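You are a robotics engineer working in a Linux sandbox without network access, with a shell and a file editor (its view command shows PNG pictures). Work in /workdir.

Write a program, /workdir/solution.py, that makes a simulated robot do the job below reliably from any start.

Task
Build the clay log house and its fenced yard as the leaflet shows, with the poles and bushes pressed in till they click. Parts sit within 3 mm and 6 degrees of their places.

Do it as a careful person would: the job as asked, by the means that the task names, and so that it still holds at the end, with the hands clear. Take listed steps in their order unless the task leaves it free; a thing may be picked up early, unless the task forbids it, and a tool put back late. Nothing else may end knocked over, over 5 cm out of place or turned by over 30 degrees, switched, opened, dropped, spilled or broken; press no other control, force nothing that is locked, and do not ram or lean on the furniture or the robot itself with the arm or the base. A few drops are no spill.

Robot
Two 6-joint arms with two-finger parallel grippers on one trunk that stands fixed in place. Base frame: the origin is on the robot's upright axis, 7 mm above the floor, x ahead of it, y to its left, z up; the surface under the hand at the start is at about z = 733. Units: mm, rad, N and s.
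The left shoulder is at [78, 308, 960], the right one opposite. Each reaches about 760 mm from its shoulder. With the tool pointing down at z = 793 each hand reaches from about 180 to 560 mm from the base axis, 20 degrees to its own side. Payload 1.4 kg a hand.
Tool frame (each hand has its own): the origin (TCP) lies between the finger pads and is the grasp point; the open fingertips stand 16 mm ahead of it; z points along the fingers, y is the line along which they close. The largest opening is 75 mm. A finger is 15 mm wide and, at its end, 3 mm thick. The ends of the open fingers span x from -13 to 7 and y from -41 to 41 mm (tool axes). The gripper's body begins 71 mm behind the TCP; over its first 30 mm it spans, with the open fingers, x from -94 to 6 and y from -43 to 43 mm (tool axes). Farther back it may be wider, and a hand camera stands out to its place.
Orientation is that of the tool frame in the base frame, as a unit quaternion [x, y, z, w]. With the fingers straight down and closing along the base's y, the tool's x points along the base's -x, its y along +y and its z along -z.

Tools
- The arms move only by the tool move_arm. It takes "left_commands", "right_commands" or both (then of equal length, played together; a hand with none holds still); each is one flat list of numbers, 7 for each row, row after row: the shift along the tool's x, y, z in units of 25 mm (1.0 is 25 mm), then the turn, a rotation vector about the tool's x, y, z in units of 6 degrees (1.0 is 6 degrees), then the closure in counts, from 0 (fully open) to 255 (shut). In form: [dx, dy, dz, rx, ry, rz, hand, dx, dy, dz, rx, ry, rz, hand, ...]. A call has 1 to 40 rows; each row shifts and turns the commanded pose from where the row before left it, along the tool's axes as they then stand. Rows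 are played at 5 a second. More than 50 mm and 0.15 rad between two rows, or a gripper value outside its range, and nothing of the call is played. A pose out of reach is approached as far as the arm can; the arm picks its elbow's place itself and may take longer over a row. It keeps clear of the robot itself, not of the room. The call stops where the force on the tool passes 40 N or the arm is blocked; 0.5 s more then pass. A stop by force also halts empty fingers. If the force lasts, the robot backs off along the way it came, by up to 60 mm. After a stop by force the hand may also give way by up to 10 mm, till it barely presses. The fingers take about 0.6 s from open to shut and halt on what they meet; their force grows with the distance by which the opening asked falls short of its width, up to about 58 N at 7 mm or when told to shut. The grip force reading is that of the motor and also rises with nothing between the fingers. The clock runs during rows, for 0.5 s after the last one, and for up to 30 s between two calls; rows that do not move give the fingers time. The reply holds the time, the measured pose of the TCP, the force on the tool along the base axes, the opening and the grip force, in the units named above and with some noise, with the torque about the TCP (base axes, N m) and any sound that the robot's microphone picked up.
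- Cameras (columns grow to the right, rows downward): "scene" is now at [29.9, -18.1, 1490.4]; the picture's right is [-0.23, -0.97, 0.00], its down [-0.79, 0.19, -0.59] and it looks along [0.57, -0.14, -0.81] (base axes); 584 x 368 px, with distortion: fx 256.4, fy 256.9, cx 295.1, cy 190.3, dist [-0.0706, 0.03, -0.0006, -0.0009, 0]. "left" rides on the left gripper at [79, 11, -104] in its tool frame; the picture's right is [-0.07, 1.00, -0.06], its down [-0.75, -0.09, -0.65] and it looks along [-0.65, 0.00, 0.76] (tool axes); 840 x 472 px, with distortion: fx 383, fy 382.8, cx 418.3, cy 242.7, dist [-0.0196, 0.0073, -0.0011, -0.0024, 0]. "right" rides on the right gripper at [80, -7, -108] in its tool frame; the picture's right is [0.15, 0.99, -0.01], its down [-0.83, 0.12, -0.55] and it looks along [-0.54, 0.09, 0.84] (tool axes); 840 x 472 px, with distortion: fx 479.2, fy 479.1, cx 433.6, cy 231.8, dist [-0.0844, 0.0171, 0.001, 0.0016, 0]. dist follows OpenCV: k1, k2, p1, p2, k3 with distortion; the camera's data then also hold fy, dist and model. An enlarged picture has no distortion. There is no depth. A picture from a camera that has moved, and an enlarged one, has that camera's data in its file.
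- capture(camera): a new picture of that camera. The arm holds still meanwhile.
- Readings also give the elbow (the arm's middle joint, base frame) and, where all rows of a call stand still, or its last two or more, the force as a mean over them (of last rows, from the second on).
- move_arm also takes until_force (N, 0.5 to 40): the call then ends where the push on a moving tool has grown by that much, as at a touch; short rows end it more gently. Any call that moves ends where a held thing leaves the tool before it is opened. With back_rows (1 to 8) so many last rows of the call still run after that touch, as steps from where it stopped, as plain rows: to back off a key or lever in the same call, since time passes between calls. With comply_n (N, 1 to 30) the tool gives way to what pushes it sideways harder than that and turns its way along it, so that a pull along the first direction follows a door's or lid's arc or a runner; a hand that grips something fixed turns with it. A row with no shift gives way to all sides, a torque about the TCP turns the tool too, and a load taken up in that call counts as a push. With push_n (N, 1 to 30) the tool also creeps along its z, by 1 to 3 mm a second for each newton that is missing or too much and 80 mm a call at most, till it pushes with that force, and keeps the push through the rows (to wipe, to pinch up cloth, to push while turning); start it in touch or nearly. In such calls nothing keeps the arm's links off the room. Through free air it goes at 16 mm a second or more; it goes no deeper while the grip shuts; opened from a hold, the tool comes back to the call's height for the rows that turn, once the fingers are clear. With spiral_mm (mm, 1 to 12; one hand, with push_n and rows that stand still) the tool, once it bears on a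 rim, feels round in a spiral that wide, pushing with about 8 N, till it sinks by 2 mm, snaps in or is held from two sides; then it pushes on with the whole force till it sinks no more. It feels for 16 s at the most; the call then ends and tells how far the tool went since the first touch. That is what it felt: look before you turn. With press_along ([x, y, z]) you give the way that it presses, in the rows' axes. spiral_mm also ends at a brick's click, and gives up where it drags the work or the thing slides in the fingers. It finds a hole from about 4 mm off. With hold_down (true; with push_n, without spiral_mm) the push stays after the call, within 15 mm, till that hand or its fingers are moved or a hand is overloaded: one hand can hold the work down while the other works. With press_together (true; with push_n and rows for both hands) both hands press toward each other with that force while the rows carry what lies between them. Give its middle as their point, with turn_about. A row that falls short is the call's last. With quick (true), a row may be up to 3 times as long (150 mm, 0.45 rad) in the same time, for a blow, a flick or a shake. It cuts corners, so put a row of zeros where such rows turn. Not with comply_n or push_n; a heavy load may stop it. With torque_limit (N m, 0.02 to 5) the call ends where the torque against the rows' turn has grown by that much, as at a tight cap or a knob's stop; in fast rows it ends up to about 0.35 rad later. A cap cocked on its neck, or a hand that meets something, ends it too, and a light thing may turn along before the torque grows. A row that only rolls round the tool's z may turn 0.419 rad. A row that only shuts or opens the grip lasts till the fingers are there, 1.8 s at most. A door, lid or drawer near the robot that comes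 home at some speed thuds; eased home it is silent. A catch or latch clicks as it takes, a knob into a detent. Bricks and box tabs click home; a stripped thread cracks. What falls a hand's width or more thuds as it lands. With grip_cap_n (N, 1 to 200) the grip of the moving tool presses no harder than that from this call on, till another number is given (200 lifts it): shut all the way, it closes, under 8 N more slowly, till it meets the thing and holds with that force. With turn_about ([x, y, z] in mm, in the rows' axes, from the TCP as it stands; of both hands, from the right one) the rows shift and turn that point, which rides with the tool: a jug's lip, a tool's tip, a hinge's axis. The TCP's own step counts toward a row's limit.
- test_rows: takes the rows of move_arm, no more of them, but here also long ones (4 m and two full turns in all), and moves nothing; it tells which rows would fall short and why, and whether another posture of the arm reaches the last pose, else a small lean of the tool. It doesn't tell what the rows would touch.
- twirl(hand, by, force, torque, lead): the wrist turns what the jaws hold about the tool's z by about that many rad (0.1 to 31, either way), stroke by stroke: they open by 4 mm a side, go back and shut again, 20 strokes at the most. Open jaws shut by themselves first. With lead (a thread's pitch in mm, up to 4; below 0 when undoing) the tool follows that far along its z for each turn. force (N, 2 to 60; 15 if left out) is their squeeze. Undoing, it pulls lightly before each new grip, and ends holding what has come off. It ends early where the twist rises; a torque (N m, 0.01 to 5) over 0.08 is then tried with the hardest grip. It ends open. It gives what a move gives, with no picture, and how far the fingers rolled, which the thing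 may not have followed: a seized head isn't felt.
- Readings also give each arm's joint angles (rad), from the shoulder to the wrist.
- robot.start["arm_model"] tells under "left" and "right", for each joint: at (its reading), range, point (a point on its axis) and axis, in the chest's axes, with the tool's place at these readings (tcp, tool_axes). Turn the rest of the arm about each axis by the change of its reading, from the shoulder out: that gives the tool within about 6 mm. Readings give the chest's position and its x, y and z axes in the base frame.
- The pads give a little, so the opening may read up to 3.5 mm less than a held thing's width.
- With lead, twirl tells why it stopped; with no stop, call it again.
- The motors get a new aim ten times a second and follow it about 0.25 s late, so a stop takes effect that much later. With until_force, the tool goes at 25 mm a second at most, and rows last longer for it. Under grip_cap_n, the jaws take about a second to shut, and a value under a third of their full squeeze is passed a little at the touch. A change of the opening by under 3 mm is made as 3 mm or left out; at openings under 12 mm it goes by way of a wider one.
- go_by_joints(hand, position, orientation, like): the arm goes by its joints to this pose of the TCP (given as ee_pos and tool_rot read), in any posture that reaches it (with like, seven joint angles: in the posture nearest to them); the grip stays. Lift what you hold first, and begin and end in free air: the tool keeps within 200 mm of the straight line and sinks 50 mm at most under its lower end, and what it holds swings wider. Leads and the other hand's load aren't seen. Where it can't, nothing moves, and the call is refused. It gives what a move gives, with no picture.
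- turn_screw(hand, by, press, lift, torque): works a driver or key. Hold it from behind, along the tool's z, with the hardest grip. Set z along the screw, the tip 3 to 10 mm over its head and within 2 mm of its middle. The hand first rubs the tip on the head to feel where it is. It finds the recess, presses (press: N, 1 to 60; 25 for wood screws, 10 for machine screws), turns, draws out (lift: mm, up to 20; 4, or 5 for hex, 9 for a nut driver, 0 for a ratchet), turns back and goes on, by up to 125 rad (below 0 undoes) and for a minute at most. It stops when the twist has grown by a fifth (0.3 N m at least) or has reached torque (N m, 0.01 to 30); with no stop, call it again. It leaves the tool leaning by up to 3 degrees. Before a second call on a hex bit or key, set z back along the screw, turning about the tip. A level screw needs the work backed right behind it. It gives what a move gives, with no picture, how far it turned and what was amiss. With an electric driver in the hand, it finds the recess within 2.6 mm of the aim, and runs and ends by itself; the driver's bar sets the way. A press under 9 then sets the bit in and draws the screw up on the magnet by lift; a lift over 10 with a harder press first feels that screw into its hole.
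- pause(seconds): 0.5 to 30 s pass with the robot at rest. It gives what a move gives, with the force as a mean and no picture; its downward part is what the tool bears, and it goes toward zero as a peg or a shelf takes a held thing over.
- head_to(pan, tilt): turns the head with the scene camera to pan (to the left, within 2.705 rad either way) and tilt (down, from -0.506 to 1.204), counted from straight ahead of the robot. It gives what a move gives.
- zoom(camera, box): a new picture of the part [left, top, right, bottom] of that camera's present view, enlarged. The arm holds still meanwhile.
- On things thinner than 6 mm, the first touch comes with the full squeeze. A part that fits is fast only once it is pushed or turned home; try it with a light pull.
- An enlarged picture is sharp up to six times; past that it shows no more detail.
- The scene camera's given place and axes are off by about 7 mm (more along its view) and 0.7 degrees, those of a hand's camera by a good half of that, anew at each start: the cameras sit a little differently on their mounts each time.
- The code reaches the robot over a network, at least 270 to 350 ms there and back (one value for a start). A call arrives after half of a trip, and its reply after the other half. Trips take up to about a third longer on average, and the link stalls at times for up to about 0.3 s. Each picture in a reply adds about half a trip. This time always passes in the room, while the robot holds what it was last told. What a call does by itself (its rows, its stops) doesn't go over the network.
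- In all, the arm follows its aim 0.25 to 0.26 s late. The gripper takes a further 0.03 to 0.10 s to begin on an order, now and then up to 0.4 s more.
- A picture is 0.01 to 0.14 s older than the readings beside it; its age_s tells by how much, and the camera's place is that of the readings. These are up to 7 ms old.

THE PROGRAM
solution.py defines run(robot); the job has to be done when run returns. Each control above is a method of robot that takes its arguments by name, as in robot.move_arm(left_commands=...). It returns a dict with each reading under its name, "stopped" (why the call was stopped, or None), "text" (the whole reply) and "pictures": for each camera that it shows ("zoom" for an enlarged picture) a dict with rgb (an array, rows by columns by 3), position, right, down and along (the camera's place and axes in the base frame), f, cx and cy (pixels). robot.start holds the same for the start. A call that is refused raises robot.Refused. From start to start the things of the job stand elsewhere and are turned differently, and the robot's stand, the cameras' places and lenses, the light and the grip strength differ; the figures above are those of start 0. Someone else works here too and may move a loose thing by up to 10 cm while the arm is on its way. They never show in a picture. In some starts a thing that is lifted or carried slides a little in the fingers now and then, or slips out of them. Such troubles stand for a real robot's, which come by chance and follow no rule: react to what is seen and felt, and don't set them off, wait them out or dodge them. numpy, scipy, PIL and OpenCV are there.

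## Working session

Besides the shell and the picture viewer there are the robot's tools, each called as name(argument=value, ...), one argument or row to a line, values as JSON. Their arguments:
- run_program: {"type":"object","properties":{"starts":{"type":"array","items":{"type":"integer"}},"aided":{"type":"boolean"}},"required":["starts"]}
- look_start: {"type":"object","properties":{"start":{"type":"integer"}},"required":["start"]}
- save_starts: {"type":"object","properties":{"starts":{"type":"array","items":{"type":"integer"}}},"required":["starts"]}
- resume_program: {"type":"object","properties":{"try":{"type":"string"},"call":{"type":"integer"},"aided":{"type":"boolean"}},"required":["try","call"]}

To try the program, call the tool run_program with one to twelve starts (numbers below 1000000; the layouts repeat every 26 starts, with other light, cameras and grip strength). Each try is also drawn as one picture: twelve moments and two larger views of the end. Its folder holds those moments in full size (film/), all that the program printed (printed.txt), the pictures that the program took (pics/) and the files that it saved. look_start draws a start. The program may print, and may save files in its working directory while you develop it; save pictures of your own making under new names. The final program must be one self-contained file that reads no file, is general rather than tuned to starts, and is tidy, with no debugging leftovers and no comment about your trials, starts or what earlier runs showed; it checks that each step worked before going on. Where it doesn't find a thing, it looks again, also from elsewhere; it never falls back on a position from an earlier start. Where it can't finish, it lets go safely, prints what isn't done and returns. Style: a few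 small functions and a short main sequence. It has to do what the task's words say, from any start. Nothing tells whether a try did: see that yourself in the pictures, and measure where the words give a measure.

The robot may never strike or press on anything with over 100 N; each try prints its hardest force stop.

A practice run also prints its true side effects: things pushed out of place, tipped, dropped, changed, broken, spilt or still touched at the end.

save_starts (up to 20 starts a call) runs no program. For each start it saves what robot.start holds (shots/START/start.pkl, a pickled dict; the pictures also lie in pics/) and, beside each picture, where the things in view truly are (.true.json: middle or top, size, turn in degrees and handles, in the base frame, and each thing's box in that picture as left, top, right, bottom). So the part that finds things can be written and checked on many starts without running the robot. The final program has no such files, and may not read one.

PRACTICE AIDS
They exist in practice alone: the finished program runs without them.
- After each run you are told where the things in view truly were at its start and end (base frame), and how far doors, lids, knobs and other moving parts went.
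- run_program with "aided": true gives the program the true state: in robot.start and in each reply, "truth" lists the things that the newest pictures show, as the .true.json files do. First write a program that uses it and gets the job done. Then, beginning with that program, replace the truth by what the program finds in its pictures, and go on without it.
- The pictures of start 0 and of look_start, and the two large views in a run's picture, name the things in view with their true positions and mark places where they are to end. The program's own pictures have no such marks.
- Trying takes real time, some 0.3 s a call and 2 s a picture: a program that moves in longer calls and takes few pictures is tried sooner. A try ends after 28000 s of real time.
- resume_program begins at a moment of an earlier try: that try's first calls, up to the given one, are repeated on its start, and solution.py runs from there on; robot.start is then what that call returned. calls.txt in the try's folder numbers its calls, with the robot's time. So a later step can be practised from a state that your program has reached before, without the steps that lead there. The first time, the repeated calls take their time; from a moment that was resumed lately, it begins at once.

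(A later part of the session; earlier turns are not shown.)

```bash
cd /workdir && ls && ls src dev tools && wc -l src/*.py && ls runs | tail -20
```

```text
dev
mk.sh
pics
runs
shots
solution.py
src
start0
tools
v
dev:
an5.py
an6.py
an7.py
base.py
bushv.pkl
cal.pkl
cal0.py
ck.py
dbg.py
drops.off
drops.on
drops.txt
e1.py
e10.py
e2.py
e3.py
e4.py
e5.py
e6.py
e7.py
e8.py
e9.py
env.py
hearts.pkl
kin.py
m1.py
m2.py
m3.py
m4.py
mock.py
reg0.py
roses.npy
sc0.pkl
sc1.pkl
sc10.pkl
sc11.pkl
sc12.pkl
sc13.pkl
sc14.pkl
sc15.pkl
sc16.pkl
sc17.pkl
sc18.pkl
sc19.pkl
sc2.pkl
sc3.pkl
sc4.pkl
sc5.pkl
sc6.pkl
sc7.pkl
sc8.pkl
sc9.pkl
sight.pkl
t1.py
t10.py
t11.py
t12.py
t13.py
t14.py
t15.py
t16.py
t17.py
t18.py
t19.py
t2.py
t20.py
t21.py
t22.py
t23.py
t3.py
t30.py
t31.py
t32.py
t33.py
t34.py
t35.py
t36.py
t37.py
t4.py
t40.py
t41.py
t42.py
t43.py
t44.py
t45.py
t46.py
t47.py
t48.py
t49.py
t5.py
t50.py
t51.py
t52.py
t53.py
t54.py
t55.py
t56.py
t57.py
t58.py
t59.py
t6.py
t60.py
t61.py
t62.py
t63.py
t64.py
t65.py
t66.py
t67.py
t68.py
t7.py
t8.py
t9.py
v0.py
v1.py
v2.py

src:
a_geometry.py
b_parts.py
c_views.py
d_outlines.py
e_arm.py
f_survey.py
g_plans.py
h_hands.py
i_fitting.py
j_boards.py
k_main.py

tools:
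all.sh
d.sh
ed.py
final.py
geo.py
mont.py
o.py
oc.py
probes.py
scores.py
stat.py
tr.sh
truth.py
    85 src/a_geometry.py
   181 src/b_parts.py
   250 src/c_views.py
   162 src/d_outlines.py
   285 src/e_arm.py
   290 src/f_survey.py
   397 src/g_plans.py
   318 src/h_hands.py
   143 src/i_fitting.py
   194 src/j_boards.py
   205 src/k_main.py
  2510 total
049_start61
049_start62
049_start63
049_start64
049_start65
049_start66
049_start67
049_start68
049_start69
049_start70
049_start71
049_start78
050_start79
050_start81
050_start82
050_start85
050_start89
050_start91
050_start92
050_start97
```

```bash
cd /workdir && cat tools/d.sh tools/tr.sh mk.sh; grep -n "REFUSED\|TROUBLE" runs/050_start91/dbg.txt | cut -c1-260 | head -60; cat runs/050_start91/printed.txt | tail -40
```

```text
# d.sh RUN [fromcall] [tocall]
grep -vE "\]  (lawn|trim|rack|seated) |arrangement \[\]|^cal|^ -?[0-9]" /workdir/runs/$1/dbg.txt | awk -v a=${2:-0} -v b=${3:-99999} '/^\[/{n=substr($1,2)+0} n>=a&&n<=b' | grep -vE "loose .* False 0\.[3-9]" | sed -E 's/ +/ /g; s/\[ /[/g; s/ [0-9]+s\]/]/; s/\. / /g' | cut -c1-${W:-190}
# tr.sh RUN [before] [after]: the log round each trouble
W=${W:-200} bash /workdir/tools/d.sh $1 | grep -v "^ckpt" | grep -B${2:-8} -A${3:-1} TROUBLE
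#!/bin/bash
# mk.sh [run call]
cd /workdir; cat src/*.py ${MAIN:-} dev/dbg.py > solution.py
if [ -n "$1" ]; then echo "RESUME=('$1',$2)" >> solution.py; else echo "RESUME=None" >> solution.py; fi
python3 -c "compile(open('solution.py').read(),'s','exec')"
73:[173 271s] TROUBLE Trouble('the held thing left the tool') _dropping < place_part | 
148:[278 477s] TROUBLE Lost('the lower side wall is not where it was') examine < fetch < place_part | 
173:[302 536s] REFUSED -42.36 65.85
174:[302 536s] TROUBLE Stuck('the left arm finds no clear way') travel < look_again | 
197:[316 536s] REFUSED -42.36 65.85
198:[316 536s] TROUBLE Stuck('the left arm finds no clear way') travel < look_again | 
257:[398 763s] TROUBLE Lost('the lower side wall is not where it was') examine < fetch < place_part | 
282:[420 821s] REFUSED -42.36 65.85
283:[420 821s] TROUBLE Stuck('the left arm finds no clear way') travel < look_again | 
373:[559 1092s] REFUSED -224.54 57.37
374:[559 1092s] TROUBLE Stuck('the left arm finds no clear way') travel < _dropping < place_part | 
394:[576 1097s] REFUSED -41.36 68.29
395:[576 1097s] TROUBLE Stuck('the right arm finds no clear way') travel < look_again | 
414:[593 1140s] REFUSED -41.36 68.29
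415:[593 1140s] TROUBLE Stuck('the right arm finds no clear way') travel < look_again | 
436:[622 1231s] REFUSED -42.36 65.85
437:[622 1231s] TROUBLE Stuck('the left arm finds no clear way') travel < look_again | 
458:[641 1305s] REFUSED -42.36 65.85
459:[641 1305s] TROUBLE Stuck('the left arm finds no clear way') travel < look_again | 
479:[660 1376s] REFUSED -42.36 65.85
480:[660 1376s] TROUBLE Stuck('the left arm finds no clear way') travel < look_again | 
501:[679 1445s] REFUSED -42.36 65.85
502:[679 1445s] TROUBLE Stuck('the left arm finds no clear way') travel < look_again | 
522:[698 1518s] REFUSED -42.36 65.85
523:[698 1518s] TROUBLE Stuck('the left arm finds no clear way') travel < look_again | 
the held thing left the tool; looking again
the lower side wall is not where it was; looking again
the left arm finds no clear way; looking again
the left arm finds no clear way; looking again
the lower side wall is not where it was; looking again
the left arm finds no clear way; looking again
the left arm finds no clear way; looking again
the right arm finds no clear way; looking again
the right arm finds no clear way; looking again
the left arm finds no clear way; looking again
the left arm finds no clear way; looking again
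the left arm finds no clear way; looking again
the left arm finds no clear way; looking again
the left arm finds no clear way; looking again
Not built: doorway wall, plain end wall, short fence, short fence, long fence, long fence, bush, bush, pole, pole, window wall, window wall, gable, gable, beam, roof half, roof half
real s 3125 cpu 1130
```

```bash
cd /workdir && cat src/a_geometry.py src/e_arm.py
```

```text
"""Builds the clay log house and its fenced yard, in the leaflet's order.

The head camera finds the lawn and the parts. The lawn's speckles then serve as the target that calibrates both
arms and that ties each close picture to the work. One hand carries a part, the other watches it from the side.
Lengths are in mm, joint angles in rad, other angles in degrees. Poses are 4 x 4 matrices.
"""
from collections import Counter, namedtuple
from contextlib import suppress
from functools import cached_property, lru_cache
from itertools import chain, permutations, product

import cv2
import numpy as np
from numpy.linalg import inv, norm
from scipy.optimize import least_squares
from scipy.spatial.transform import Rotation


class Trouble(Exception):
    """A step did not work out."""


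class Lost(Trouble):
    """Something is not where it was thought to be."""


class Stuck(Trouble):
    """The arms have no way to do a step."""


# ---------------------------------------------------------------- poses

def shift(x=0.0, y=0.0, z=0.0):
    pose = np.eye(4)
    pose[:3, 3] = x, y, z
    return pose


def turn(axis, degrees):
    i, j = {'x': (1, 2), 'y': (2, 0), 'z': (0, 1)}[axis]
    pose, angle = np.eye(4), np.radians(degrees)
    pose[i, i] = pose[j, j] = np.cos(angle)
    pose[j, i], pose[i, j] = np.sin(angle), -np.sin(angle)
    return pose


def twist(vector):
    """The pose that a shift and a rotation vector stand for."""
    pose = shift(*vector[:3])
    pose[:3, :3] = cv2.Rodrigues(np.radians(vector[3:6]))[0]
    return pose


def untwist(pose):
    return np.r_[pose[:3, 3], np.degrees(Rotation.from_matrix(pose[:3, :3]).as_rotvec())]


def apply(pose, points):
    return np.asarray(points, float) @ pose[:3, :3].T + pose[:3, 3]


def nudged(pose, vector):
    """The pose, shifted and turned about its own origin along the outer axes."""
    return shift(*pose[:3, 3]) @ twist(vector) @ shift(*-pose[:3, 3]) @ pose


def difference(pose, other):
    """The nudge that takes other to pose."""
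    return np.r_[pose[:3, 3] - other[:3, 3], untwist(pose @ inv(other))[3:]]


def heading(vector):
    return np.degrees(np.arctan2(vector[1], vector[0]))


def upright(pose):
    return shift(*pose[:3, 3]) @ turn('z', heading(pose[:, 0]))


def unit(vectors):
    return vectors / np.maximum(norm(vectors, axis=-1, keepdims=True), 1e-9)


DOWN = turn('y', 180)


# ---------------------------------------------------------------- the arms

UPPER_ARM, FOREARM, FOREARM_BEND, WRIST = 264, 252.24, 0.2402, 74
HAND, CAMERA = shift(44, 0, 166.3), (85, 0, -115)
JOINT_LOW = np.array([-2.58, -1.53, 0.3, -1.53, 0.04, -2.05])
JOINT_HIGH = np.array([3.0, 2.05, 3.05, 1.53, 3.1, 2.05])
STIFFNESS = np.array([80e3, 80e3, 80e3, 10e3, 10e3, 10e3])  # N mm / rad
LAG = np.array([0.005, 0.013, 0.006, 0.006, 0.010, 0.007])  # by which friction holds the joints back
RUN_UP = np.array([0.012, 0, 0.012, 0.025, 0.025, 0.025])  # which gets them all moving
PLAY = np.array([0.0015, 0.004, 0.002, 0.008, 0.008, 0.005])  # within which it is of no use to correct them


class Arm:
    """One arm with its gripper and camera. Poses and angles are the true ones unless they are called read."""

    def __init__(self, robot, name):
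        self.robot, self.name = robot, name
        self.side = 1 if name == 'right' else -1
        self.shoulder = self.read_shoulder = np.array([60, -300 * self.side, 960.0])
        self.offsets = np.zeros(6)
        self.opening, self.clicks = 75, 0
        self.note(robot.start)
        self.command = self.read
        camera = as_view(robot.start['pictures'][name])
        self.lens = camera.lens
        self.mount = self.read_mount = inv(self.read) @ camera.pose

    def links(self, angles):
        """The shoulder, the elbow and the two wrist joints."""
        slopes = np.cumsum(angles[1:4]) - [0, FOREARM_BEND, 0]
        steps = np.c_[np.sin(slopes), np.zeros(3), np.cos(slopes)] * [[UPPER_ARM], [FOREARM], [WRIST]]
        swing = turn('z', np.degrees(self.side * angles[0]))
        return self.shoulder + apply(swing, np.cumsum([(20, 0, 0), *steps], 0))

    def forward(self, angles):
        swing, *pitches, lean, roll = np.degrees(angles)
        wrist = shift(*self.links(angles)[-1]) @ turn('z', self.side * swing) @ turn('y', sum(pitches))
        return wrist @ turn('x', self.side * (lean - 90)) @ turn('z', self.side * roll) @ HAND

    def inverse(self, pose):
        """The joint angles for a pose; one that is too far off is drawn in at its height."""
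        x, y, z = apply(pose, -HAND[:3, 3]) - self.shoulder
        axes = turn('z', -heading((x, y))) @ pose
        pitch = np.arctan2(axes[0, 2], axes[2, 2]) % (2 * np.pi)
        up = np.clip(z - WRIST * np.cos(pitch), -500, 500)
        out = min(np.hypot(x, y) - 20 - WRIST * np.sin(pitch), np.sqrt(513 ** 2 - up ** 2))
        bend = np.arccos(max((out ** 2 + up ** 2 - UPPER_ARM ** 2 - FOREARM ** 2) / (2 * UPPER_ARM * FOREARM), -1))
        upper = np.arctan2(out, up) - np.arctan2(FOREARM * np.sin(bend), UPPER_ARM + FOREARM * np.cos(bend))
        lean, roll = -np.arcsin(np.clip(axes[1, 2], -1, 1)), np.arctan2(axes[1, 0], axes[1, 1])
        return np.array([self.side * np.arctan2(y, x), upper, bend + FOREARM_BEND,
                         pitch - upper - bend - FOREARM_BEND, np.pi / 2 + self.side * lean, self.side * roll])

    def camera_room(self, angles):
        """How far the camera stays from the upper arm."""
        upper_arm = np.linspace(*self.links(angles)[:2], 9)
        return norm(upper_arm - apply(self.forward(angles), CAMERA), axis=1).min() - 85

    def slack(self, pose):
        """How many mm a pose lies within the arm's reach; a joint's limit counts like a lever of 200 mm."""
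        angles = self.inverse(pose)
        links = self.links(angles)
        stretch = 506 - norm(links[2] - links[0]) - norm(links[3] - apply(pose, -HAND[:3, 3]))
        least = min(stretch, 200 * (np.minimum(angles - JOINT_LOW, JOINT_HIGH - angles).min() - 0.08))
        return least if least < 0 else min(least, self.camera_room(angles))

    def jacobian(self, angles, held=np.eye(4)):
        """How a pose that rides with the tool is nudged by each joint."""
        here = self.forward(angles) @ held
        return np.array([difference(self.forward(angles + step) @ held, here) for step in 1e-5 * np.eye(6)]).T / 1e-5

    def adjust(self, errors):
        """Takes on the errors of the six joints (degrees), of the camera's mount (a twist) and of the shoulder."""
        self.offsets, self.mount = np.radians(errors[:6]), self.read_mount @ twist(errors[6:12])
        change = self.read_shoulder + errors[12:] - self.shoulder
        self.shoulder = self.shoulder + change
        self.read, self.command = shift(*change) @ self.read, shift(*change) @ self.command

    def note(self, reply):
        self.reply = reply
        self.clicks += 'snap' in reply.get('text', '')
        self.read = self.forward(np.delete(reply[self.name + '_joint angles'], 2))
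        self.read[:3, 3] = reply[self.name + '_ee_pos'] + self.shoulder - self.read_shoulder
        self.width = reply[self.name + '_grip_width']

    @property
    def angles(self):
        return self.inverse(self.read) + self.offsets

    @property
    def pose(self):
        return self.forward(self.angles)

    @property
    def aim(self):
        """The joint angles last commanded."""
        return self.inverse(self.command) + self.offsets

    def jump(self, angles):
        """Goes quickly by the joints through free air."""
        target = self.forward(angles - self.offsets)
        position = target[:3, 3] - self.shoulder + self.read_shoulder
        try:
            self.note(self.robot.go_by_joints(hand=self.name, position=position.tolist(),
                                              orientation=Rotation.from_matrix(target[:3, :3]).as_quat().tolist(),
                                              like=np.insert(angles - self.offsets, 2, 0).tolist()))
            self.command = target
        except self.robot.Refused:
            self.play([angles])
        self.heed()

    def heed(self):
        if self.reply['stopped'] or 'out of reach' in self.reply['text']:
            self.command = self.read
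            raise Trouble(self.reply['stopped']) if self.reply['stopped'] else Stuck(f'the {self.name} arm falls short')

    def play(self, path, **options):
        """Goes through a list of joint angles, one row each, or more where a step is too long for one."""
        rows = []
        for last, angles in zip([self.aim, *path], path):
            for count in range(2, 200):
                poses = [self.forward(between - self.offsets) for between in np.linspace(last, angles, count)[1:]]
                steps = np.array([untwist(inv(a) @ b) for a, b in zip([self.command, *poses], poses)])
                if norm(steps[:, :3], axis=1).max() < 48 and norm(steps[:, 3:], axis=1).max() < 8.4:
                    break
            rows += [[*step[:3] / 25, *step[3:] / 6, round(255 * (1 - self.opening / 75))] for step in steps]
            self.command = poses[-1]
        for first in range(0, len(rows), 40):
            commands = {self.name + '_commands': np.ravel(rows[first:first + 40]).tolist()}
            self.note(self.robot.move_arm(**commands, **options))
            self.heed()

    def leading(self, angles):
        """The command that takes the joints to these angles against their friction."""
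        way = np.sign(angles - self.angles)
        lead = way * np.clip((self.aim - self.angles) * way, LAG, 3 * LAG)
        return np.where(abs(angles - self.angles) > PLAY, angles + lead, self.aim)

    def straining(self, angles, force):
        """What has to be added to the command for the soft joints to exert a force."""
        return np.array(force) @ self.jacobian(angles, shift(z=12))[:3] / STIFFNESS

    def line(self, start, goal, step, force=(0, 0, 0)):
        """Commands for a straight way, so many mm a row, at whose end the tool exerts a force."""
        change = difference(goal, start)
        shares = np.linspace(0, 1, int(max(norm(change) / step, norm(force) / 5)) + 2)
        path = np.array([self.inverse(nudged(start, change * share)) for share in shares])
        lead = LAG * np.clip(np.diff(path, axis=0) * len(path) / 0.01, -1, 1)
        return list(path[1:] + lead + np.outer(shares[1:], self.straining(path[-1], force)))

    def slide(self, goal, step=15, force=(0, 0, 0)):
        self.play(self.line(self.pose, goal, step, force))

    def settle(self, goal, within):
        """Corrects the tool's pose till it is within so many mm and degrees."""
        for _ in range(3):
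            if (abs(difference(goal, self.pose)) > within).any():
                self.play([self.leading(self.inverse(goal))])

    def stroke(self, goal, length):
        """Comes straight down to a pose, always with the same run-up, so that the joints trail alike each time."""
        path = [self.inverse(shift(z=height) @ goal) for height in np.arange(0, length + 13, 4)[::-1]]
        run_up = RUN_UP * np.sign(path[0] - path[-1] + 1e-3)
        self.jump(path[0] + run_up)
        self.play([path[1] + run_up / 2, *path[3:]])

    def set_jaws(self, opening):
        """Takes the strain off the arm, then moves the fingers."""
        strain = abs(self.aim - self.angles).max()
        if strain > 0.03 or not self.opening:
            self.play(list(np.linspace(self.aim, self.angles, int(strain / 0.06) + 2)[1:]))
        self.opening = min(opening, 75)
        self.play([self.aim])

    def haul(self, way, force, most):
        """Drags or pushes something over the table, with the force that it turns out to need, up to the most."""
        start, way = self.pose, np.append(way, 0)
        force = force * unit(way)
        for share in [*np.linspace(0, 1, int(norm(way) / 25) + 2)[1:], 1]:
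            goal = shift(*share * way) @ start
            angles = self.inverse(goal)
            self.play(list(np.linspace(self.aim, angles + self.straining(angles, force), 5)[1:]))
            force = np.clip(force + 0.12 * difference(goal, self.pose)[:3], -most, most)

    def look(self, point, radius):
        """A new picture that shows so many mm round a point."""
        whole = View(None, self.lens, self.pose @ self.mount)
        view = enlarge(self.robot, self.name, whole, point, self.lens[1, 2] / radius / whole.scale(point))
        self.read = shift(*self.shoulder - self.read_shoulder) @ view.pose @ inv(self.read_mount)
        view.pose = self.pose @ self.mount
        return view

    def gazing(self, point, distance, bearing, dip, roll=0):
        """The tool's pose from which the camera sees a point beyond the fingers, along a bearing and downward."""
        camera = shift(*point) @ turn('z', bearing - 90) @ turn('x', -90 - dip) @ shift(z=-distance)
        return camera @ turn('z', 180 + roll) @ turn('x', -10) @ inv(self.mount)

    @property
    def parked(self):
        return shift(330, self.shoulder[1], 1190) @ turn('y', -48) @ DOWN

    def rise(self):
        self.jump(self.inverse(self.parked))


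# ---------------------------------------------------------------- calibration

FINGERTIPS = np.array([(6.3, -39, 15.7), (6.3, 39, 15.7)])


def fingertip_rays(views, tool):
    """The directions, in the camera's axes, of the tips of the open fingers, which alone are dull in all views."""
    light = np.max([blur(2.0 * view.rgb.max(2) - view.rgb.min(2), 1) for view in views], 0)
    view, rays = views[-1], []
    for tip, flank in zip(view.project(apply(tool, FINGERTIPS)), view.project(apply(tool, FINGERTIPS - (6, 0, 10)))):
        along = unit(tip - flank)
        offset = np.dstack(np.mgrid[:light.shape[0], :light.shape[1]][::-1]) - tip
        near = norm(offset, axis=2) < 0.17 * view.lens[0, 0]
        dark = near & (light < np.percentile(light[near], (2, 50)) @ (0.6, 0.4))
        labels = cv2.connectedComponents(dark.astype(np.uint8))[1]
        finger = offset[labels == np.bincount(labels[dark]).argmax()]
        front = (finger @ along).max()
        end = finger[finger @ along > front - 0.005 * view.lens[0, 0]].mean(0)
        rays.append(view.ray(tip + end + along * (front - end @ along)) @ view.pose[:3, :3])
    return np.array(rays)


def varied_postures(arm, point, count):
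    """Postures, as unlike as may be, in which the arm looks at a point from high over the table's middle."""
    postures = []
    for x, y, z, roll in product((170, 250, 330, 410), (-30, 50, 130, 210, 290), (1000, 1070, 1140), (-60, -20, 20, 60)):
        sight = point - (x, -arm.side * y, z)
        dip = np.degrees(np.arcsin(-unit(sight)[2]))
        pose = arm.gazing(point, norm(sight), heading(sight), dip, roll)
        angles = arm.inverse(pose)
        if dip > 35 and pose[2, 3] > 910 and arm.slack(pose) > 5 and abs(arm.links(angles)[:, 1]).max() < 340:
            postures.append(angles)
    chosen = [arm.aim]
    for _ in range(count):
        chosen.append(max(postures, key=lambda angles: norm((angles - chosen) * (2, 2, 1, 1, 1, 0.4), axis=1).min()))
    return sorted(chosen[1:], key=lambda angles: angles[5])


def sightings(arm, lawn):
    """Joint readings, each with the lawn's pose in the camera's frame, and the directions of the fingertips."""
    found, tips = [], []
    arm.adjust(np.zeros(15))
    for number, angles in enumerate(varied_postures(arm, lawn.pose[:3, 3], 9)):
        arm.jump(angles)
        view = arm.look(lawn.pose[:3, 3], 140)
        seen = lawn.seen_in(view)
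        if seen is not None:
            found.append((arm.angles, inv(view.pose) @ seen))
        if number % 3 == 2:
            tips.append(arm.look(apply(arm.pose, FINGERTIPS.mean(0)), 38))
    if len(found) < 4:
        raise Trouble(f'the {arm.name} camera does not make out the lawn')
    rays = fingertip_rays(tips, arm.pose)
    arm.rise()
    return found, rays


def calibrate(arms, head, lawn):
    """Finds the errors of the joints' readings and of the cameras' places, with the lawn's true pose."""
    data = [sightings(arm, lawn) for arm in arms]
    by_head, level = lawn.pose, upright(lawn.pose)
    seen = lawn.seen_in(head.look(by_head[:3, 3], 5.5))
    if seen is None or norm(difference(seen, by_head)) > 3:
        raise Lost('the lawn has moved')

    def misfits(values):
        lawn.pose = level @ shift(*values[30:33]) @ turn('z', values[33])
        out = [values[30:] / (10, 10, 10, 0.8)]
        for arm, (found, rays), errors in zip(arms, data, values[:30].reshape(2, 15)):
            arm.adjust(errors)
            out.append(errors / np.repeat((3, 6, 0.3, 8, 1.5), (6, 3, 3, 2, 1)))
            out.append((unit(apply(inv(arm.mount), FINGERTIPS)) - rays).ravel() / 0.002)
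            out += [difference(arm.forward(angles + arm.offsets), lawn.pose @ inv(arm.mount @ seen))
                    / np.repeat((1, 0.2), 3) for angles, seen in found]
        return np.concatenate(out)

    rough = least_squares(misfits, np.zeros(34), loss='soft_l1', f_scale=3, ftol=1e-3).x
    misfits(least_squares(misfits, rough, loss='cauchy', f_scale=3, ftol=1e-4).x)
    head.correction = lawn.pose @ inv(by_head)
```

```bash
cd /workdir && cat src/k_main.py; sed -n 140,200p runs/050_start91/dbg.txt | cut -c1-200
```

```text
# ---------------------------------------------------------------- the job

def ways_on(scene, hands, part, seats):
    """Holds by which a part that cannot go straight to its seat is laid down more handily, freed or passed on."""
    obstacles, holds = Obstacles(scene.things, part), takings(hands, scene.things, part)
    onward = carried(all_holds(hands, part), seats, obstacles)
    if part.kind in (STANDING if scene.setbacks > 1 else LYING) and holds and onward:
        yield way_to_rest(holds, resting_places(scene, part, []), obstacles, onward)
    for tilt in range(51, int(np.degrees(np.arccos(0.999 * part.pose[2, 2]))) - 25, 20) if part.kind == 'bush' else ():
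        places = resting_places(scene, part, [], ball_lying(tilt))
        yield way_to_rest(takings(hands, scene.things, part, any_grips), places, obstacles)
    hemmed_in = not takings(hands, scene.things, part, any_grips, 3)
    for other in scene.parts:
        if other is not part and other.kind in (STANDING if hemmed_in else LYING) and norm(other.middle - part.middle) < 130:
            rest = [thing for thing in scene.things if thing is not other]
            freed = takings(hands, rest, part, any_grips) if hemmed_in else moves(hands, rest, [part], seats)
            yield freed and way_aside(scene, hands, other, [footprint([part], margin=60)])


def next_move(scene, hands, kind, seats):
    """The hold by which to take the next part, strays on the lawn first; it has no pose if it has to be changed."""
    parts = scene.riders(scene.lawn) or [part for part in scene.parts if part.kind == kind]
    wanted = [part for part in parts if part.kind == kind]
    if not parts:
        raise Lost(f'no {kind} is in sight')
    for hold in chain(moves(hands, scene.things, wanted, seats), *(ways_on(scene, hands, part, seats) for part in wanted)):
        if hold:
            return hold
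    for give, part in product((0, 3, 6), parts):
        holds, scene.latest = takings(hands, scene.things, part, any_grips, give), part
        passing = part in wanted and way_across(hands, holds, seats, Obstacles(scene.things, part))
        if passing or holds and (part not in wanted or part.pose[2, 2] < 0.9 or scene.setbacks > 5):
            return (passing or holds)[0]._replace(pose=None)
    raise Stuck(f'no {kind} can be brought to its place')


def hand_over(scene, giver, hold):
    DBG('===== pass', giver.name, untwist(hold.pose))
    giver.error = np.eye(4)
    hold.arm.park()
    giver.travel(giver.holding(hold.pose))
    part = scene.latest = giver.held
    scene.parts.append(part)
    try:
        hold.arm.examine(part, hold.grip)
        hold.arm.take(part, hold.grip, giver)
    finally:
        scene.parts = [other for other in scene.parts if other is not part]


def resting_hold(scene, hand, seats=()):
    """A way to lay down what a hand holds: upright, flat, or else as it hangs; best where it can be passed on to a seat."""
    kind, obstacles = hand.load.kind, Obstacles(scene.things)
    rests = [pose for rest in attitudes(kind, FALLEN[kind], 360) for pose in turns_of(kind, rest)]
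    flat, hanging = min(rests, key=lambda rest: (rest @ hand.true_grip.pose)[2, 2]), grounded(kind, DOWN @ hand.load.pose)
    onward = [hold for hold in all_holds(scene.hands, hand.held, any_grips) if seats and hold.grip.cost < 5
              and from_above(flat @ hold.grip.pose) and way_across(scene.hands, [hold], seats, obstacles)]
    for attitude, further in [(None, [])] * (kind in STANDING) + [(flat, onward), (flat, []), (hanging, [])]:
        if hold := way_to_rest([hand.hold], resting_places(scene, hand.held, [], attitude), obstacles, further):
            return hold
    raise Stuck(f'there is no room for the {kind}')


def onward_hold(scene, hands, kind, seats):
    """Passes what is held from hand to hand till it can be set into its seat; gives that hold, or one to lay it down."""
    for passes in range(4):
        giver, obstacles = next(hand for hand in hands if hand.load), Obstacles(scene.things)
        if giver.load.kind != kind:
            break
        if any(grip.pose is giver.grip.pose for grip in grips_for(kind)):
            for hold in carried([giver.hold], seats, obstacles):
                return hold
        if passes == 3 or not (passing := way_across(hands, [giver.hold], seats, obstacles)):
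            break
        hand_over(scene, giver, passing[1])
    return resting_hold(scene, giver, seats * (giver.load.kind == kind))


def place_part(scene, hands, kind, place):
    for _ in range(5):
        seats = turns_of(kind, scene.lawn.pose @ place)
        hold = None if any(hand.load for hand in hands) else fetch(lambda: next_move(scene, hands, kind, seats))
        if hold is None or hold.pose is None:
            hold = onward_hold(scene, hands, kind, seats)
        DBG('fetched', hold.part.kind, hold.arm.name, hold.cost)
        if any(hold.pose is seat for seat in seats):
            fitting = Fitting(hold.arm, hold.pose)
            fitting.insert()
            fitting.release()
            scene.built.append((kind, place))
            return
        hold.arm.lay_down(hold.pose)
    raise Stuck(f'the {kind} does not come to lie handily')


def withdraw(scene, hands, wanted=()):
    """Takes the hands out of the way; they keep only a part of a wanted kind."""
    for hand in sorted(hands, key=lambda hand: (bool(hand.load), hand.opening < 75)):
        if hand.load:
            hand.note(hand.robot.pause(seconds=1))
            if hand.width < hand.grip.width - 4:
                scene.latest, hand.load = hand.held, None
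                scene.parts.append(scene.latest)
        if hand.load:
            hand.lift(shift(z=60) @ hand.pose)
            if hand.load.kind not in wanted:
                hand.lay_down(resting_hold(scene, hand).pose)
        elif hand.opening < 75:
            hand.let_go()
        hand.give_way()


def look_again(scene, hands):
    """Looks for the part last dealt with, then over the whole table, and from the hands too for what is still missing."""
    kept = [part for part in scene.parts if part is scene.latest]
    scene.phantoms = [] if scene.missing else scene.phantoms[-2:]
    if kept and (scene.latest.misses > 1 or not nearer(hands, scene.latest).seek(scene.latest)):
        scene.phantoms.append(kept.pop())
    for hand in hands:
        hand.park()
    scene.survey(kept)
    for hand in hands:
        if scene.missing and not hand.load:
            hand.travel(hand.gazing((430, -170 * hand.side, scene.height), 430, 25 * hand.side, 68))
            plan = plan_of(hand.look(scene.lawn.middle, 1000), lambda point: hand.look(point, 150), scene.height)
            unseen = cv2.dilate(1 - plan.rgb.any(2).astype(np.uint8), np.ones((15, 15)))
            scene.gather(scene.balanced(plan), FALLEN, unseen | scene.paper, True)
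            hand.park()


def persist(scene, hands, action, *details):
    """Tries a step several times, and tells if it worked.

    After a trouble it withdraws the hands and looks anew; after the same one again, it also takes the part anew.
    """
    troubles = []
    for attempt in range(TRIES):
        try:
            scene.setbacks = attempt
            if attempt:
                withdraw(scene, hands, details[:troubles.count(troubles[-1]) % 2])
                look_again(scene, hands)
            if attempt and action is place_part:
                (bring_near if attempt % 2 else nudge)(scene, hands)
            action(scene, hands, *details)
            scene.margin, scene.phantoms = 15, []
            return True
        except Trouble as trouble:
            print(f'{trouble}; looking again')
            troubles.append(str(trouble))
            TROUBLE(trouble)
            CKPT(scene, hands)
            scene.margin = min(scene.margin + 10 * isinstance(trouble, Stuck), 45)
    with suppress(Trouble):
        withdraw(scene, hands)
    return False


def set_up(robot, hands, pan):
    """Raises and calibrates the arms, and looks over the table."""
    for hand in hands:
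        hand.rise()
    head = Head(robot, pan)
    lawn = Lawn(head)
    calibrate(hands, head, lawn)
    scene = Scene(head, hands, lawn)
    for hand, other in zip(hands, hands[::-1]):
        hand.scene, hand.other = scene, other
    scene.survey()
    scene.homes = {board.kind: board.pose for board in (lawn, *scene.racks)}
    return scene


def find_work(robot, hands):
    """Sets up, if need be again with the head turned otherwise; gives the scene or None."""
    for pan in (0, 0, 0.2, -0.2):
        try:
            return set_up(robot, hands, pan)
        except Trouble as trouble:
            print(f'{trouble}; looking again')
    return None


def run(robot):
    if RESUME: scene, hands = RESTORE(robot)
    else:
        hands = [Hand(robot, 'left'), Hand(robot, 'right')]
        scene = find_work(robot, hands)
    if scene is None:
        print('Nothing is built.')
        return
    STATE['scene'] = scene
    CKPT(scene, hands)
    if not scene.built:
        persist(scene, hands, bring_near)
    for kind, place in list(chain(*STEPS))[len(scene.built):]:
        CKPT(scene, hands)
        DBG('=====', kind)
        if not persist(scene, hands, place_part, kind, place):
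            print('Not built:', ', '.join(KIT[len(scene.built):]))
            return
    CKPT(scene, hands)
    if not persist(scene, hands, put_racks_back):
        print('The racks are not back in their places.')
[263 458s]  pushed 5 [-1.6 -0.7 -0.9  0.   0.5  0.2] [1.9, -0.9, 8.2] []
[268 464s]  lawn left [-0.2 -0.3  0.  -0.2 -0.1 -0. ]
[269 464s]  lawn right [-0.4  1.9 -0.4  0.3 -0.1  0.2]
[269 464s] located #8 lower side wall 0.79 [ 0.   0.1  0.1 -0.1 -0.2  0.3] 0.79 0.79 0.79 0.79 true[ 0.3  0.3 -0.1] yaw 1 tilt 0/0
[269 464s] SEAT lower side wall true[0.3 0.5 0. ] yaw 1 tilt 0/0
ckpt 269
[269 464s] ===== lower side wall
[278 477s] located #9 lower side wall 0.18 [ 2.   6.7 -9.2  6.7  1.  -1.2] 0.13 0.11 0.16 0.23 true[ 106.  -100.7   -0.5] yaw 44 tilt 90/5
[278 477s] TROUBLE Lost('the lower side wall is not where it was') examine < fetch < place_part | 
ckpt 278
[285 485s] sought #10 lower side wall 0.26 [328.9 231.8 735.   -1.9  -1.4  57.7] true[ 102.9 -103.8    1.1] yaw 42 tilt 90/2
[287 511s] sought #11 lower side wall 0.27 [326.8 232.2 736.1   1.1   1.   57.2] true[ 104.4 -103.3    7.7] yaw 43 tilt 90/1
[302 536s]  loose roof half False 0.52 [ 560.3 -351.7  776.5]
[302 536s]  loose roof half False 0.34 [ 529.  -475.9  786.7]
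[302 536s]  seated doorway wall 0.76 0.23
[302 536s]  seated plain end wall 0.73 0.71
[302 536s]  seated door 0.63 0.81
[302 536s]  seated pole 0.58 1.24
[302 536s]  seated pole 0.58 0.86
[302 536s]  seated long fence 0.58 2.62
[302 536s]  seated long fence 0.56 2.05
[302 536s]  seated gable 0.55 0.39
[302 536s]  seated gable 0.53 0.63
[302 536s]  seated short fence 0.52 2.75
[302 536s]  seated lower side wall 0.51 11.96
[302 536s]  seated short fence 0.47 0.47
[302 536s]  loose window wall False 0.37 [472.5 253.5 760.6]
[302 536s]  loose beam False 0.69 [ 340.7 -323.5  750.2]
[302 536s]  loose bush False 0.49 [ 279.7 -246.1  757. ]
[302 536s]  loose bush False 0.45 [ 259.5 -356.5  758.9]
[302 536s]  loose window wall True 0.37 [472.  253.7 760. ]
[302 536s]  loose window wall True 0.07 [474.4 269.7 751.7]
[302 536s] surveyed; missing ['window wall'] wall [466.  -13.5]
[302 536s] REFUSED -42.36 65.85
[302 536s] TROUBLE Stuck('the left arm finds no clear way') travel < look_again | 
ckpt 302
[316 536s]  loose roof half False 0.53 [ 560.2 -351.6  776.7]
[316 536s]  loose roof half False 0.36 [ 526.9 -473.8  789.4]
[316 536s]  seated doorway wall 0.76 0.21
[316 536s]  seated plain end wall 0.73 0.37
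[316 536s]  seated door 0.63 0.8
[316 536s]  seated pole 0.59 1.31
[316 536s]  seated pole 0.58 0.89
[316 536s]  seated long fence 0.57 2.0
[316 536s]  seated long fence 0.56 3.37
[316 536s]  seated gable 0.55 0.43
[316 536s]  seated gable 0.55 0.64
[316 536s]  seated short fence 0.52 2.72
[316 536s]  seated lower side wall 0.51 10.8
[316 536s]  seated short fence 0.48 0.48
[316 536s]  loose window wall False 0.39 [406.5 347.  757.6]
[316 536s]  loose beam False 0.69 [ 340.6 -323.5  750.3]
[316 536s]  loose bush False 0.49 [ 279.7 -246.   757.3]
[316 536s]  loose bush False 0.46 [ 259.5 -356.5  758.9]
[316 536s]  loose window wall True 0.16 [400.5 335.2 760.9]
[316 536s]  seated window wall 0.11 11.48
[316 536s] surveyed; missing ['window wall'] wall [466.  -13.5]
[316 536s] REFUSED -42.36 65.85
[316 536s] TROUBLE Stuck('the left arm finds no clear way') travel < look_again | 
ckpt 316
[330 536s]  loose roof half False 0.52 [ 560.3 -351.6  776.5]
```

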